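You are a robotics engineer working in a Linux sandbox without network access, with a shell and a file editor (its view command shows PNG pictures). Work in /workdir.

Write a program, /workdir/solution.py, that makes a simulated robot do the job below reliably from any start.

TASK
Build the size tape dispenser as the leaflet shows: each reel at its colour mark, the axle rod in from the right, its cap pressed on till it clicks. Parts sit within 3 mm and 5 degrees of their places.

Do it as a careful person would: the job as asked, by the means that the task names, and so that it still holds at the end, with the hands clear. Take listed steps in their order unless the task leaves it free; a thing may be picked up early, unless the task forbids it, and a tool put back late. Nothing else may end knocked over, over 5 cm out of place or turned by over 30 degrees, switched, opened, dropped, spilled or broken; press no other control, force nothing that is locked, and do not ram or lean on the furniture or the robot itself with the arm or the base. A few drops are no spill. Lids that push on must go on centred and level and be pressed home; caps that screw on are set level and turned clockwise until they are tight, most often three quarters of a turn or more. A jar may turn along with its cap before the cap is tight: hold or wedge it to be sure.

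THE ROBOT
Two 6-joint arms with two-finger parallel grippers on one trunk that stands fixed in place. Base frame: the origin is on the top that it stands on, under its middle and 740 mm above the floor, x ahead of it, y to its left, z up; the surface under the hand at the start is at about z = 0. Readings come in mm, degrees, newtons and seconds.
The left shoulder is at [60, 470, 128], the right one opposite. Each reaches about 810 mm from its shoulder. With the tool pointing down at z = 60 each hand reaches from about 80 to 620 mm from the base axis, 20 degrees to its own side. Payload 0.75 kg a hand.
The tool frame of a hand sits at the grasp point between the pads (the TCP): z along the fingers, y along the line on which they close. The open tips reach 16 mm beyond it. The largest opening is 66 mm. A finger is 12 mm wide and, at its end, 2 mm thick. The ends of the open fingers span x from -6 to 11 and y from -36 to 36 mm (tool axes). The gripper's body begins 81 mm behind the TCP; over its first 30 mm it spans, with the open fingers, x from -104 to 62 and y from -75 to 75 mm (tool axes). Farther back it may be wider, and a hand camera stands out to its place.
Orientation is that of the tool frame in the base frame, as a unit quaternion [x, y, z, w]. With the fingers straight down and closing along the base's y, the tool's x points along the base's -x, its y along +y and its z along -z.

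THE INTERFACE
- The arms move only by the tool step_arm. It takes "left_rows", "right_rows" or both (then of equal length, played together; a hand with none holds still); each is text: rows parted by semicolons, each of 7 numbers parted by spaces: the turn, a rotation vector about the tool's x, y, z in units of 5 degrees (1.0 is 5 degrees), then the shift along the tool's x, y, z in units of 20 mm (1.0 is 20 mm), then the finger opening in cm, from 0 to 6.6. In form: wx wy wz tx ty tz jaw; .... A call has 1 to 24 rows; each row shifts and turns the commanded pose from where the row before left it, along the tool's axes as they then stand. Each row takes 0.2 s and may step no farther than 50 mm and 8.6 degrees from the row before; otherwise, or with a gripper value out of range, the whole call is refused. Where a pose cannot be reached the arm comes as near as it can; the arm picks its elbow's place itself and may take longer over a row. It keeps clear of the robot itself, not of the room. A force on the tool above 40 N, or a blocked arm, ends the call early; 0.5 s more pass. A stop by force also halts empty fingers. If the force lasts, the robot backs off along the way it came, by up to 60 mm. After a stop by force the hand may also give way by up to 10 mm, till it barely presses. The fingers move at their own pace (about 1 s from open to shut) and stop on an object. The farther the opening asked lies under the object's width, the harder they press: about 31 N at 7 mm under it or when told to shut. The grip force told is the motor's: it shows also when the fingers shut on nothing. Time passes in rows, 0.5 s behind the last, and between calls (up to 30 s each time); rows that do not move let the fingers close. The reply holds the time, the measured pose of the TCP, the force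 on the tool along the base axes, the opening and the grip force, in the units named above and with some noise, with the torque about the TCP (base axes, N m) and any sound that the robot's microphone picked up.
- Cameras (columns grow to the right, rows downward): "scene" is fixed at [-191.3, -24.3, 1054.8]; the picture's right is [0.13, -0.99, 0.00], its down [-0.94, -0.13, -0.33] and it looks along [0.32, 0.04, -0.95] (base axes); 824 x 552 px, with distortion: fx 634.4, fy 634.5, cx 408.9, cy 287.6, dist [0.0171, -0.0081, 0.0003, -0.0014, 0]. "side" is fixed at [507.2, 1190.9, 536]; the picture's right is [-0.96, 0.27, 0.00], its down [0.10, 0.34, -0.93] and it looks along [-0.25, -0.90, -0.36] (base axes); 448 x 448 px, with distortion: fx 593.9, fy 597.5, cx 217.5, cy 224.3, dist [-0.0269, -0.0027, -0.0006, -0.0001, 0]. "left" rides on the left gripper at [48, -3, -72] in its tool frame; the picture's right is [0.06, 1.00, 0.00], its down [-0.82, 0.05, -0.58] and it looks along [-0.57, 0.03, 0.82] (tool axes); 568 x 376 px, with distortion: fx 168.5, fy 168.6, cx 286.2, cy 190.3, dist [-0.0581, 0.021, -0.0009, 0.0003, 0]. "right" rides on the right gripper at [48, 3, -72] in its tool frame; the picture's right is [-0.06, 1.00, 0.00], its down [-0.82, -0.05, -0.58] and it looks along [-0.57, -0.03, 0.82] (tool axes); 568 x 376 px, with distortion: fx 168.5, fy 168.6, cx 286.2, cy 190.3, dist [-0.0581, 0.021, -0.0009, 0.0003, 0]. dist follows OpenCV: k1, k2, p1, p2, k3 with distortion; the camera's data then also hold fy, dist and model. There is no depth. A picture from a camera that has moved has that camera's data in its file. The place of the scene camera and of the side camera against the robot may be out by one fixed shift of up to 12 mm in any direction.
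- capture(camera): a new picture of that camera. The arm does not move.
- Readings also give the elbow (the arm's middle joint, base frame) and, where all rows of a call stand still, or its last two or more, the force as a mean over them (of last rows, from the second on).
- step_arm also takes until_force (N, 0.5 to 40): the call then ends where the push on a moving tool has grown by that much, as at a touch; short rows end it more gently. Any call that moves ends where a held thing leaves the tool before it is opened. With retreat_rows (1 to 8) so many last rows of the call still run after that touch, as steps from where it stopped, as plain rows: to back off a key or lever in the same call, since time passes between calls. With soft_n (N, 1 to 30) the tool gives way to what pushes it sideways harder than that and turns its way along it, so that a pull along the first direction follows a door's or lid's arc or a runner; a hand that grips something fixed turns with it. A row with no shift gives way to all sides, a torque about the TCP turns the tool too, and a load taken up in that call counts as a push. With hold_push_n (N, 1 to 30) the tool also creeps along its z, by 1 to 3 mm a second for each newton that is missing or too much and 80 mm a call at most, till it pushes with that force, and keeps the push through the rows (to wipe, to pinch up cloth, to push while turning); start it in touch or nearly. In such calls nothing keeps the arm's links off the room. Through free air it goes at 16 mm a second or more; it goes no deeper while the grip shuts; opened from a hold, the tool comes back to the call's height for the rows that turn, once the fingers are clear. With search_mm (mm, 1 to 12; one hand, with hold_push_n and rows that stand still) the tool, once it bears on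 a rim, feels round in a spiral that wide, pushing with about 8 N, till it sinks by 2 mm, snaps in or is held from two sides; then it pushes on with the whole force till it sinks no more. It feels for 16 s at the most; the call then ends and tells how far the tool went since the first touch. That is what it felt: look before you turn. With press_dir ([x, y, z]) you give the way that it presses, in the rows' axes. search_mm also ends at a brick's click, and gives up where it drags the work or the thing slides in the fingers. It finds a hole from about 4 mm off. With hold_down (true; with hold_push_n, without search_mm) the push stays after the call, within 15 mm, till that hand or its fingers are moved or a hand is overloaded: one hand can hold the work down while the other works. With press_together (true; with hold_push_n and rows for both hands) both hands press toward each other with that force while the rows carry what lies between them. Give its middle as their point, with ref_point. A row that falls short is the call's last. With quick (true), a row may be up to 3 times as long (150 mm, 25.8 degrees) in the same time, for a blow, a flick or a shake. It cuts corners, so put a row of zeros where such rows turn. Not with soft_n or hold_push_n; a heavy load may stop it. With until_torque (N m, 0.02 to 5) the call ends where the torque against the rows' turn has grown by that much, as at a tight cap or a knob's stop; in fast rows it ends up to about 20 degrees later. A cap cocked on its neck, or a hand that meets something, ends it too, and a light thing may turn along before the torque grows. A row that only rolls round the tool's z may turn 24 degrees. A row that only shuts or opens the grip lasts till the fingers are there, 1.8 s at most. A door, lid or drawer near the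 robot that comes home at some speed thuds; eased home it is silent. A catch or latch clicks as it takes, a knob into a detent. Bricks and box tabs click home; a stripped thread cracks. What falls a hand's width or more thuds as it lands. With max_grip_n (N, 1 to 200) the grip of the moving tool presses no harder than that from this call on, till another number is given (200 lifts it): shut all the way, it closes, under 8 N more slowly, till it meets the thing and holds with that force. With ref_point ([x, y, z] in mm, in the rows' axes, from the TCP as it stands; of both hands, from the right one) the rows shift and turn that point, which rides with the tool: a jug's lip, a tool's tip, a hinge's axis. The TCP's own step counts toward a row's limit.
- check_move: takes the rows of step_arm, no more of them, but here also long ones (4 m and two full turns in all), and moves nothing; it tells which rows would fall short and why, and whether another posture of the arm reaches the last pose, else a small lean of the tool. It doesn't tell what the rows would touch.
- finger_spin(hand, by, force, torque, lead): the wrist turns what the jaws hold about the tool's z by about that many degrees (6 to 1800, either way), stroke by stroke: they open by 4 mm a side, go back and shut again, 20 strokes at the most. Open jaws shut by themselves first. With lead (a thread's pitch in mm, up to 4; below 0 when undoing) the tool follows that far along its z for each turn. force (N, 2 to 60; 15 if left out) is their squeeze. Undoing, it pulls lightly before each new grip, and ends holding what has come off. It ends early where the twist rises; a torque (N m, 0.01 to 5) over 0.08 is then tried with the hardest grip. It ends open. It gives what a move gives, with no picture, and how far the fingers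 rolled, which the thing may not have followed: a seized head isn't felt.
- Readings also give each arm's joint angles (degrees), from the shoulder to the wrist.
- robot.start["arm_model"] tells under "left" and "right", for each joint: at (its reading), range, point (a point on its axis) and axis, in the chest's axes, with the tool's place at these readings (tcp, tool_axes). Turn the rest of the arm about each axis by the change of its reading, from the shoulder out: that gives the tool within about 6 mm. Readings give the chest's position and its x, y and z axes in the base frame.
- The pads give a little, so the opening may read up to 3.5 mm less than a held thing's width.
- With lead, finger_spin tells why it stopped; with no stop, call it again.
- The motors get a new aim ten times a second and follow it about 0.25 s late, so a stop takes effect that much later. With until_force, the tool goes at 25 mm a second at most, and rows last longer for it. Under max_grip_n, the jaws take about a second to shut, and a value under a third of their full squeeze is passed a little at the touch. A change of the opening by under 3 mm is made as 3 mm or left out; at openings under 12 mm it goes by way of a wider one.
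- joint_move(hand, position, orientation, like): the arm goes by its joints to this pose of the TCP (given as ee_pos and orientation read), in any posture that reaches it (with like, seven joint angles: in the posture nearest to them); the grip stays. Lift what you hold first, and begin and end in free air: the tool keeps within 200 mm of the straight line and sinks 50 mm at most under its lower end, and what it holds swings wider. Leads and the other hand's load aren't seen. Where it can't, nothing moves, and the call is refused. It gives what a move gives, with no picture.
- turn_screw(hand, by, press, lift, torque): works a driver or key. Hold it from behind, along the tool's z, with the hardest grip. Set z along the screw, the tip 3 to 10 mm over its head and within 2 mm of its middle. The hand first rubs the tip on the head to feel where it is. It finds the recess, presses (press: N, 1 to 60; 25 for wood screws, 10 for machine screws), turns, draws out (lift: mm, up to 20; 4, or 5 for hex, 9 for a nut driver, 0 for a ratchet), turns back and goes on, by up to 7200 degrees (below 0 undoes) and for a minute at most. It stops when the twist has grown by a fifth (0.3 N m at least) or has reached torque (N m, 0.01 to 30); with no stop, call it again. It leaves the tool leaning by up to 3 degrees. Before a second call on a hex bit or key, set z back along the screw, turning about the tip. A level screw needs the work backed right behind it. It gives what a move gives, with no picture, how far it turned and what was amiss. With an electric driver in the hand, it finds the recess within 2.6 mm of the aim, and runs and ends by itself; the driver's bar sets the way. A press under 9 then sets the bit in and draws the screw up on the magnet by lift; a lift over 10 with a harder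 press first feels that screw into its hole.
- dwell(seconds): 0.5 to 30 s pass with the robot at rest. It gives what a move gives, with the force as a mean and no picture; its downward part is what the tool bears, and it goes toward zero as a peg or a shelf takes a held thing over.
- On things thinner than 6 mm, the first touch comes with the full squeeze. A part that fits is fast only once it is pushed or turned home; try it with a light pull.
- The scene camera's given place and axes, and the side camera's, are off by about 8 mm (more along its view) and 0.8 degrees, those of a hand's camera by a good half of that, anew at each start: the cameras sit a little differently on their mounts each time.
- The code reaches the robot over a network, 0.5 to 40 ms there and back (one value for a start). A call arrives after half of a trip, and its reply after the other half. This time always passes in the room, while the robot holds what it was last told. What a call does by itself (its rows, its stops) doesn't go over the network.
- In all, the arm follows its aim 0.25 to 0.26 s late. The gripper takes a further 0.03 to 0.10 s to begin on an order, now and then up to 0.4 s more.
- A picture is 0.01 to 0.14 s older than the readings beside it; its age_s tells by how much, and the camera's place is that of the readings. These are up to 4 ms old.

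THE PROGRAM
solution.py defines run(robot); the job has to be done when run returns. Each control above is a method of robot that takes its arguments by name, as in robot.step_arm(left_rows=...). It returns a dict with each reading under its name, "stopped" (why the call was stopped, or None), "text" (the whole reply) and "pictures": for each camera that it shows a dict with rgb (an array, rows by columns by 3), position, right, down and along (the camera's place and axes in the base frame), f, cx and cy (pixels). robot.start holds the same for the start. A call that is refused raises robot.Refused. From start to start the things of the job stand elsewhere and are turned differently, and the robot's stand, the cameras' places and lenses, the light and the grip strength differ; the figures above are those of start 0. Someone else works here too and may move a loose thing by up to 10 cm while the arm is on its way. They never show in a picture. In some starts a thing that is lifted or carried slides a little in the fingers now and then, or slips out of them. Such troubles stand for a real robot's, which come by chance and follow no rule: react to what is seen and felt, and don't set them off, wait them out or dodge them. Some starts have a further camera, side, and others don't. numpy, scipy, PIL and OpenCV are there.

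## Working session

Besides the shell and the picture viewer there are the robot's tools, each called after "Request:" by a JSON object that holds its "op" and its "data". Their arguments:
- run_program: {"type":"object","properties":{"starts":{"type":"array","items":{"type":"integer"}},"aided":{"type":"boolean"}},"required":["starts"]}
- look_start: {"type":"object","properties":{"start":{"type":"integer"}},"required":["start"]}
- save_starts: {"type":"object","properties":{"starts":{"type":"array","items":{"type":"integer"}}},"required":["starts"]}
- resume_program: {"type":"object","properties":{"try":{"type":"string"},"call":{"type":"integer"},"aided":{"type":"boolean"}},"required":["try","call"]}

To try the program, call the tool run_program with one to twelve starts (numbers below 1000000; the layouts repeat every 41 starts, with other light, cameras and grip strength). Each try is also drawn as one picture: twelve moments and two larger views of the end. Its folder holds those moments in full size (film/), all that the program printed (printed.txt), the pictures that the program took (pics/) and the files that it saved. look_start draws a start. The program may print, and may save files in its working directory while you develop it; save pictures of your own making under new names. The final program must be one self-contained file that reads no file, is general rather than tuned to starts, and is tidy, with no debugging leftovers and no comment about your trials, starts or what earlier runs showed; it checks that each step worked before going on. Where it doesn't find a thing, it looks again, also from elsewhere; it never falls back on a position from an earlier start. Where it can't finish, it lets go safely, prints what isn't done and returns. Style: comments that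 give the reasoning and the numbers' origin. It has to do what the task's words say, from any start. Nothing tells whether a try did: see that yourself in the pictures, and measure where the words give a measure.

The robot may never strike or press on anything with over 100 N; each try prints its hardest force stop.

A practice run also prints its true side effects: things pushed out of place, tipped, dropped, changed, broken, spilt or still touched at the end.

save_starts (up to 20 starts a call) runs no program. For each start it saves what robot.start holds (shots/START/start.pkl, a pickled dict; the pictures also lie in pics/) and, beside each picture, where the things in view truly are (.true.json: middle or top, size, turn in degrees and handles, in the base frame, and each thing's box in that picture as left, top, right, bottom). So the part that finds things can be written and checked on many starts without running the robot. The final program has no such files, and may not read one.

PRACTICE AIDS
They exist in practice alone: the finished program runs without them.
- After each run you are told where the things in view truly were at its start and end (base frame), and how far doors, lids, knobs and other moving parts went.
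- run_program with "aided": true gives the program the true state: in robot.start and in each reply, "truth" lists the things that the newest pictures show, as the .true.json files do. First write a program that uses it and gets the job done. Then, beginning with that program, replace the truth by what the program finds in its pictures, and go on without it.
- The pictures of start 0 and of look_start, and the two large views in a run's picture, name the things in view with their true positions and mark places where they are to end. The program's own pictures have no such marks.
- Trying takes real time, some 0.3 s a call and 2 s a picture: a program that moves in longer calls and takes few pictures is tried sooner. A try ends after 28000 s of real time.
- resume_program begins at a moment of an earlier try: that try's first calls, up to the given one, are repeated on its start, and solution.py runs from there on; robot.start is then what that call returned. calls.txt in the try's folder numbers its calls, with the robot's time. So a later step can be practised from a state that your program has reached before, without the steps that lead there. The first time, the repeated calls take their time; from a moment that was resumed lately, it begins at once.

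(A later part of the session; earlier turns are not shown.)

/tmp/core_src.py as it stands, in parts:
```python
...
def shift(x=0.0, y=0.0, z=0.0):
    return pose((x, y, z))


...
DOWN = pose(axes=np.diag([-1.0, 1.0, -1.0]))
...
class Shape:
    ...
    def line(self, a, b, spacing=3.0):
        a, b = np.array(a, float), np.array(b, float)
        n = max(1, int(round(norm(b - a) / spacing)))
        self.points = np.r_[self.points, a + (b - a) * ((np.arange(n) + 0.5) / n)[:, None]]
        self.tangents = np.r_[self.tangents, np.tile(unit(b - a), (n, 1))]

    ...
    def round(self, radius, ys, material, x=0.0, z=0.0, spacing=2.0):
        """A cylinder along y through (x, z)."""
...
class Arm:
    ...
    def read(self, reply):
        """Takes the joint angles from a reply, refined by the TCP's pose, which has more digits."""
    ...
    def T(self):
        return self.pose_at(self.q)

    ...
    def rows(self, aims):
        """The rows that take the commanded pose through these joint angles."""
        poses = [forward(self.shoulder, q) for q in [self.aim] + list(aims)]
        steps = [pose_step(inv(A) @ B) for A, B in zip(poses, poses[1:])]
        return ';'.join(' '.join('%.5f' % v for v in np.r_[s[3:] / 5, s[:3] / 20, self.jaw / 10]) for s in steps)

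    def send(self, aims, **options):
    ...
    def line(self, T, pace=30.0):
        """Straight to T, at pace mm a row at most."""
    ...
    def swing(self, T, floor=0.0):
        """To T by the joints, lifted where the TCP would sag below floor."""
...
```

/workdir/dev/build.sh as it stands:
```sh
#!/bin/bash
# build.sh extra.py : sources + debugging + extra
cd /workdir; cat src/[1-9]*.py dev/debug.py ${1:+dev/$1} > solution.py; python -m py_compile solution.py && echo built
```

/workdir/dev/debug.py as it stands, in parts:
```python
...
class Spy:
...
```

View /workdir/v/a.png

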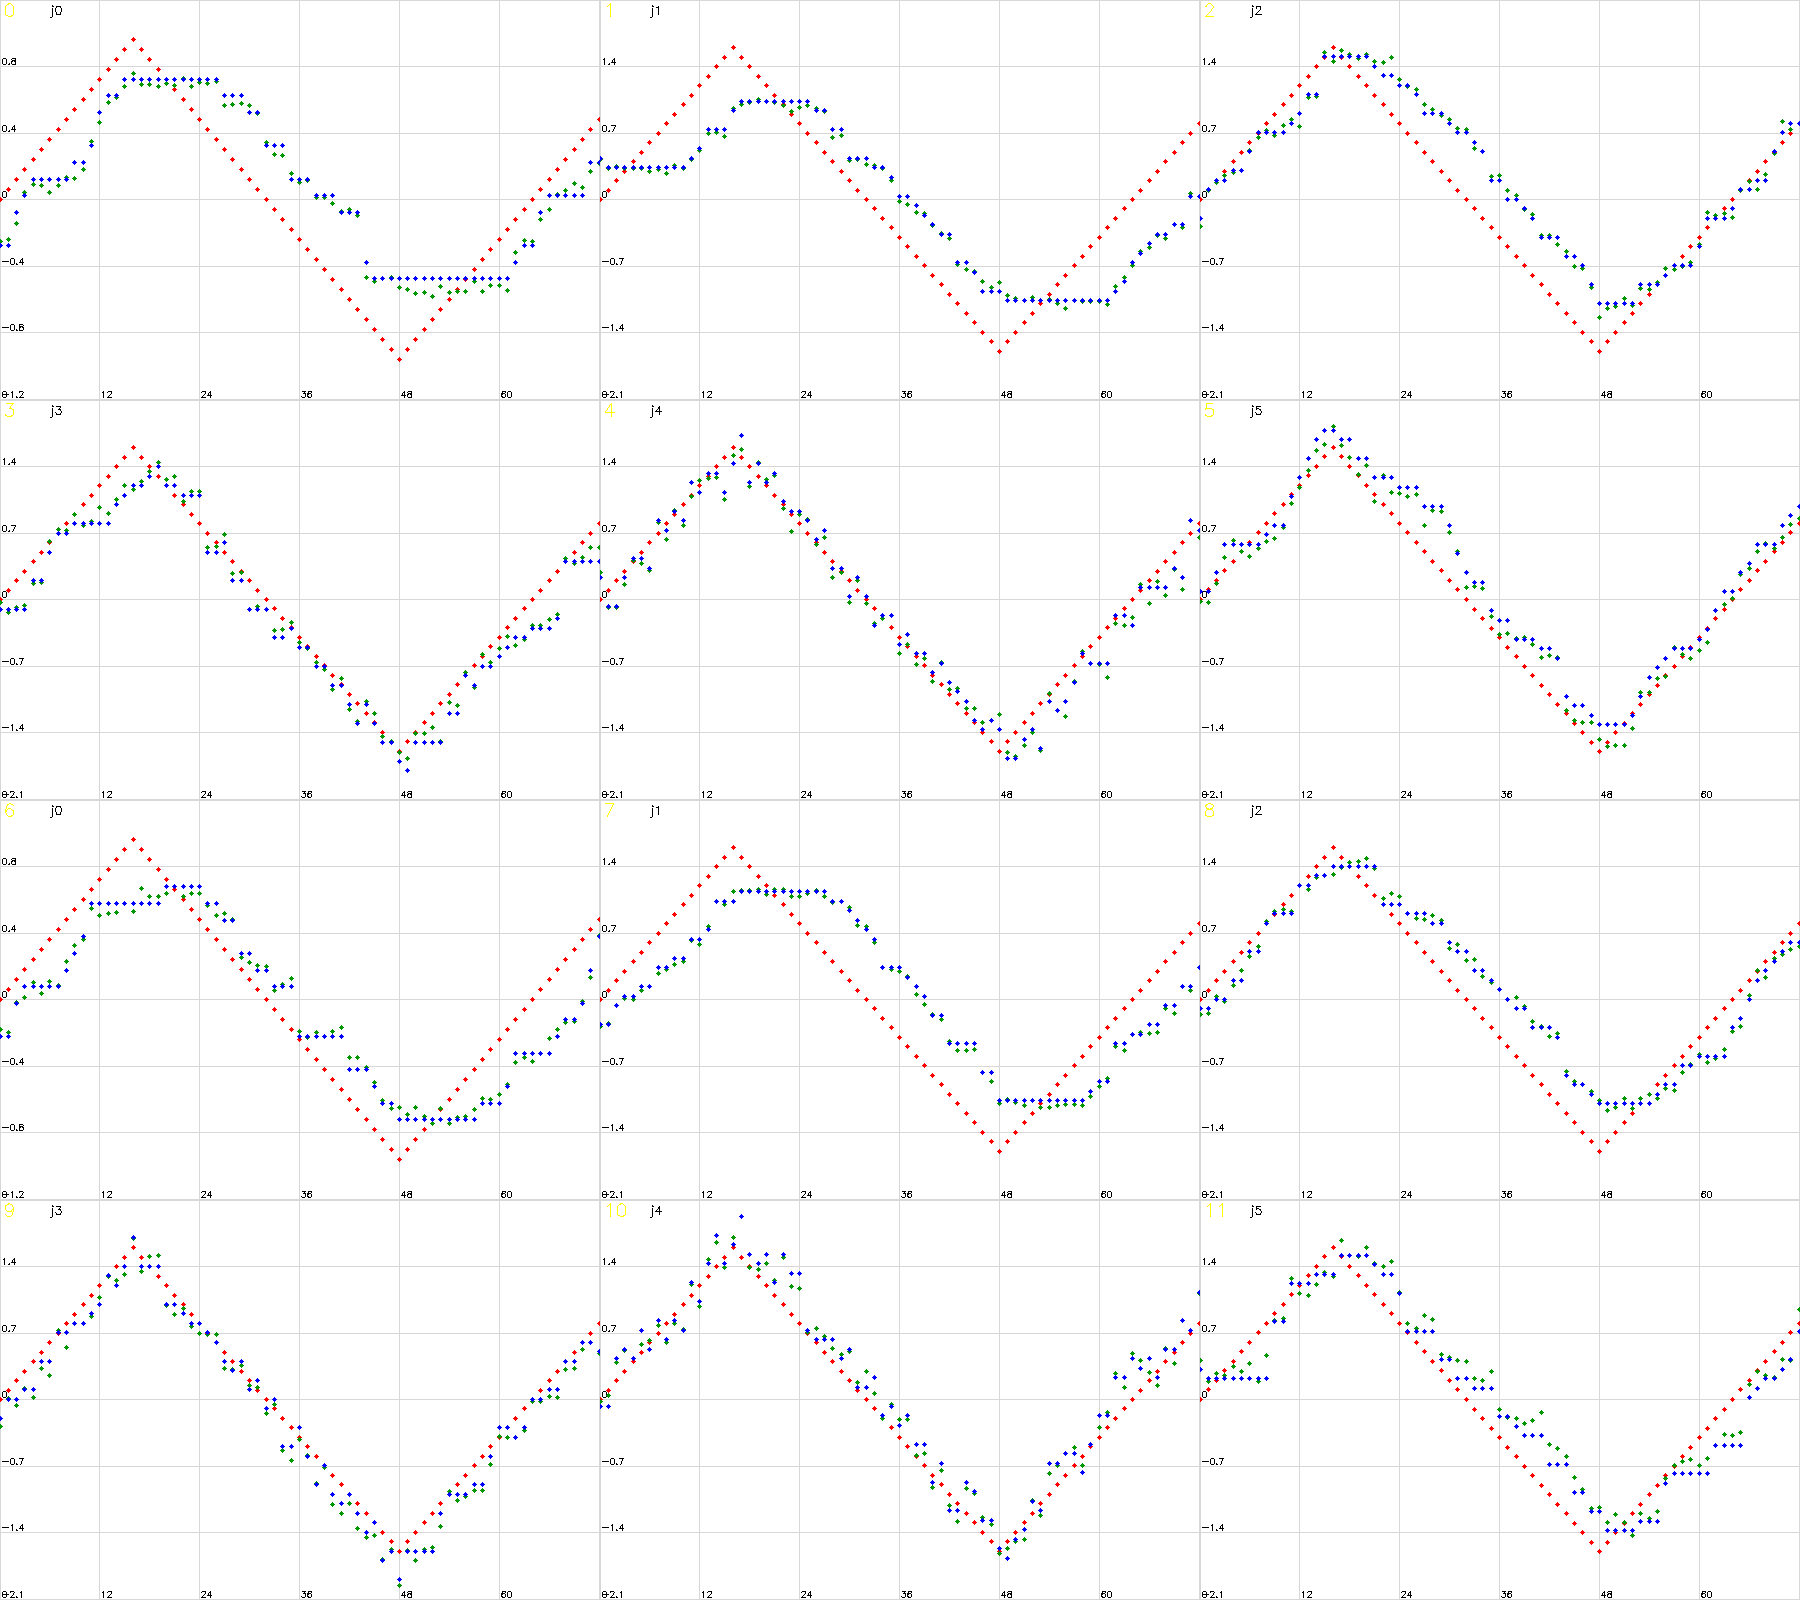

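```bash
cd /workdir; cat > dev/exp3.py <<'E'
def run(robot):
    robot=Spy(robot)
    a=Arm(robot,'left');T=shift(300,150,150)@DOWN
    a.swing(T)
    for k in range(3): a.line(T)
    a.send([a.q.copy()])
    def test(name,rows,n=10,**k):
        Q=[];F=[];P=[]
        for i in range(n):
            r=robot.dwell(seconds=0.7) if rows is None else robot.step_arm(left_rows=rows[i%len(rows)],**k)
            a.read(r);Q.append(a.q);F.append(a.force);P.append(a.T[:3,3])
        Q=np.array(Q);print(name,'q sd',np.diff(Q,axis=0).std(0)/1.41,'p sd',np.diff(P,axis=0).std(0)/1.41,'F sd',np.diff(F,axis=0).std(0)/1.41,'\n   j4',(Q[:,4]-Q[0,4]).round(2),'drift',np.array(P[-1])-P[0])
    Z='0 0 0 0 0 0 6.6'
    test('dwell',None);test('zero',[Z]);test('tiny',['0 0 0 0.001 0 0 6.6','0 0 0 -0.001 0 0 6.6'])
    test('.2mm',['0 0 0 0.01 0 0 6.6','0 0 0 -0.01 0 0 6.6'],14)
    test('1mm back',['0 0 0 0.05 0 0 6.6;0 0 0 -0.05 0 0 6.6'],14)
    test('1mm back+5z',['0 0 0 0.05 0 0 6.6;0 0 0 -0.05 0 0 6.6'+(';'+Z)*5],14)
    test('zero',[Z])
    test('10mm back',['0 0 0 0 0 -0.5 6.6;0 0 0 0 0 0.5 6.6'],14)
    test('10mm back slow',[';'.join(['0 0 0 0 0 -0.5 6.6']+['0 0 0 0 0 0.05 6.6']*10)],14)
    test('10mm back until',[';'.join(['0 0 0 0 0 -0.5 6.6']+['0 0 0 0 0 0.25 6.6']*2)],14,until_force=39)
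    test('zero',[Z])
E
dev/build.sh exp3.py
```

```text
built
```

Request:
{"op": "run_program", "data": {"starts": [3]}}

```text
start 3: the program ran to its end; ended at 165 s after 139 calls; force stops 0; side effects: none; picture: runs/009_start3/film.png
truly, at the start (base frame, mm): tape dispenser base middle [337.0, 0.0, 14.0], turned -90.0 degrees; plywood divider middle [327.0, 364.0, 43.0], turned -90.0 degrees; plywood divider middle [327.0, 322.0, 43.0], turned -90.0 degrees; plywood divider middle [327.0, 280.0, 43.0], turned -90.0 degrees; plywood divider middle [327.0, 238.0, 43.0], turned -90.0 degrees; plywood divider middle [327.0, 196.0, 43.0], turned -90.0 degrees; size tape reel middle [359.0, -280.0, 20.0], turned -90.0 degrees; size tape reel middle [292.0, -162.0, 20.0], turned 57.0 degrees; size tape reel middle [399.0, -186.0, 20.0], turned -173.0 degrees; size tape reel middle [275.0, -280.0, 20.0], turned 30.0 degrees; axle rod middle [347.0, -415.0, 26.0], turned -90.0 degrees; guide roller middle [347.0, -339.0, 26.0], turned -90.0 degrees; guide roller middle [347.0, -377.0, 26.0], turned -90.0 degrees; end cap middle [546.0, -251.0, 10.0], turned -94.0 degrees; tape dispenser leaflet middle [581.0, 9.0, 133.0], turned -88.0 degrees; reel board middle [347.0, -300.0, 13.0], turned -90.0 degrees
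truly, at the end (base frame, mm): tape dispenser base middle [337.0, 0.0, 14.0], turned -90.0 degrees; plywood divider middle [327.0, 364.0, 43.0], turned -90.0 degrees; plywood divider middle [327.0, 322.0, 43.0], turned -90.0 degrees; plywood divider middle [327.0, 280.0, 43.0], turned -90.0 degrees; plywood divider middle [327.0, 238.0, 43.0], turned -90.0 degrees; plywood divider middle [327.0, 196.0, 43.0], turned -90.0 degrees; size tape reel middle [359.0, -280.0, 20.0], turned -90.0 degrees; size tape reel middle [292.0, -162.0, 20.0], turned 57.0 degrees; size tape reel middle [399.0, -186.0, 20.0], turned -173.0 degrees; size tape reel middle [275.0, -280.0, 20.0], turned 30.0 degrees; axle rod middle [347.0, -415.0, 26.0], turned -90.0 degrees; guide roller middle [347.0, -339.0, 26.0], turned -90.0 degrees; guide roller middle [347.0, -377.0, 26.0], turned -90.0 degrees; end cap middle [546.0, -251.0, 10.0], turned -94.0 degrees; divider holder middle [327.0, 280.0, 10.0], turned -90.0 degrees; reel board middle [347.0, -300.0, 13.0], turned -90.0 degrees
dwell q sd [0.   0.01 0.01 0.   0.01 0.  ] p sd [0.04 0.03 0.08] F sd [0.77 0.43 0.39] 
   j4 [0.   0.03 0.03 0.04 0.03 0.04 0.04 0.05 0.05 0.06] drift [-0.8   0.91 -0.75]
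zero q sd [0.   0.   0.01 0.   0.01 0.  ] p sd [0.03 0.03 0.  ] F sd [0.43 0.45 0.53] 
   j4 [ 0.    0.01  0.01 -0.02 -0.02 -0.01 -0.01 -0.01 -0.01 -0.  ] drift [-0.2   0.29 -0.02]
tiny q sd [0.01 0.01 0.01 0.   0.01 0.  ] p sd [0.08 0.02 0.04] F sd [0.51 0.41 0.48] 
   j4 [ 0.   -0.02 -0.02 -0.01 -0.03 -0.03 -0.03 -0.03 -0.03 -0.02] drift [ 0.25 -0.05  0.32]
.2mm q sd [0.   0.   0.01 0.   0.01 0.  ] p sd [0.02 0.02 0.02] F sd [0.39 0.52 0.34] 
   j4 [ 0.    0.01  0.01  0.01  0.01  0.01  0.01  0.01  0.01 -0.02 -0.01 -0.01 -0.01 -0.01] drift [-0.11  0.21  0.07]
1mm back q sd [0.   0.01 0.01 0.   0.01 0.  ] p sd [0.02 0.03 0.02] F sd [0.47 0.47 0.77] 
   j4 [ 0.    0.01  0.04  0.03  0.03  0.03 -0.   -0.   -0.   -0.   -0.   -0.02 -0.02 -0.02] drift [-0.12 -0.15  0.22]
1mm back+5z q sd [0.   0.01 0.01 0.   0.01 0.01] p sd [0.05 0.03 0.02] F sd [0.48 0.27 0.32] 
   j4 [0.   0.   0.   0.   0.   0.   0.   0.01 0.01 0.01 0.01 0.01 0.04 0.04] drift [-0.36  0.15  0.09]
zero q sd [0. 0. 0. 0. 0. 0.] p sd [0.   0.02 0.02] F sd [0.39 0.24 0.38] 
   j4 [ 0.    0.    0.   -0.02 -0.02 -0.01 -0.01 -0.02 -0.02 -0.02] drift [ 0.   -0.11  0.11]
10mm back q sd [0.01 0.01 0.04 0.01 0.03 0.  ] p sd [0.13 0.14 0.23] F sd [0.79 0.84 0.51] 
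   j4 [ 0.   -0.01  0.08  0.07  0.09  0.07  0.07  0.07  0.01  0.01 -0.02  0.03  0.04  0.09] drift [-0.38  0.3   0.33]
10mm back slow q sd [0.01 0.01 0.06 0.01 0.06 0.  ] p sd [0.14 0.12 0.33] F sd [0.54 0.68 0.58] 
   j4 [ 0.   -0.08  0.11  0.04  0.1   0.03  0.04  0.    0.05  0.07  0.02  0.1  -0.01  0.12] drift [ 0.57 -0.51  1.94]
10mm back until q sd [0.01 0.01 0.06 0.01 0.05 0.  ] p sd [0.16 0.15 0.25] F sd [0.48 0.73 0.45] 
   j4 [ 0.    0.01  0.01 -0.04 -0.11  0.07  0.06  0.06 -0.03 -0.    0.    0.1   0.16  0.08] drift [-0.7  -0.09  0.33]
zero q sd [0.01 0.   0.01 0.01 0.01 0.  ] p sd [0.07 0.07 0.05] F sd [0.28 0.36 0.31] 
   j4 [ 0.    0.   -0.    0.02  0.    0.    0.01  0.01  0.    0.  ] drift [ 0.13  0.76 -1.  ]
```

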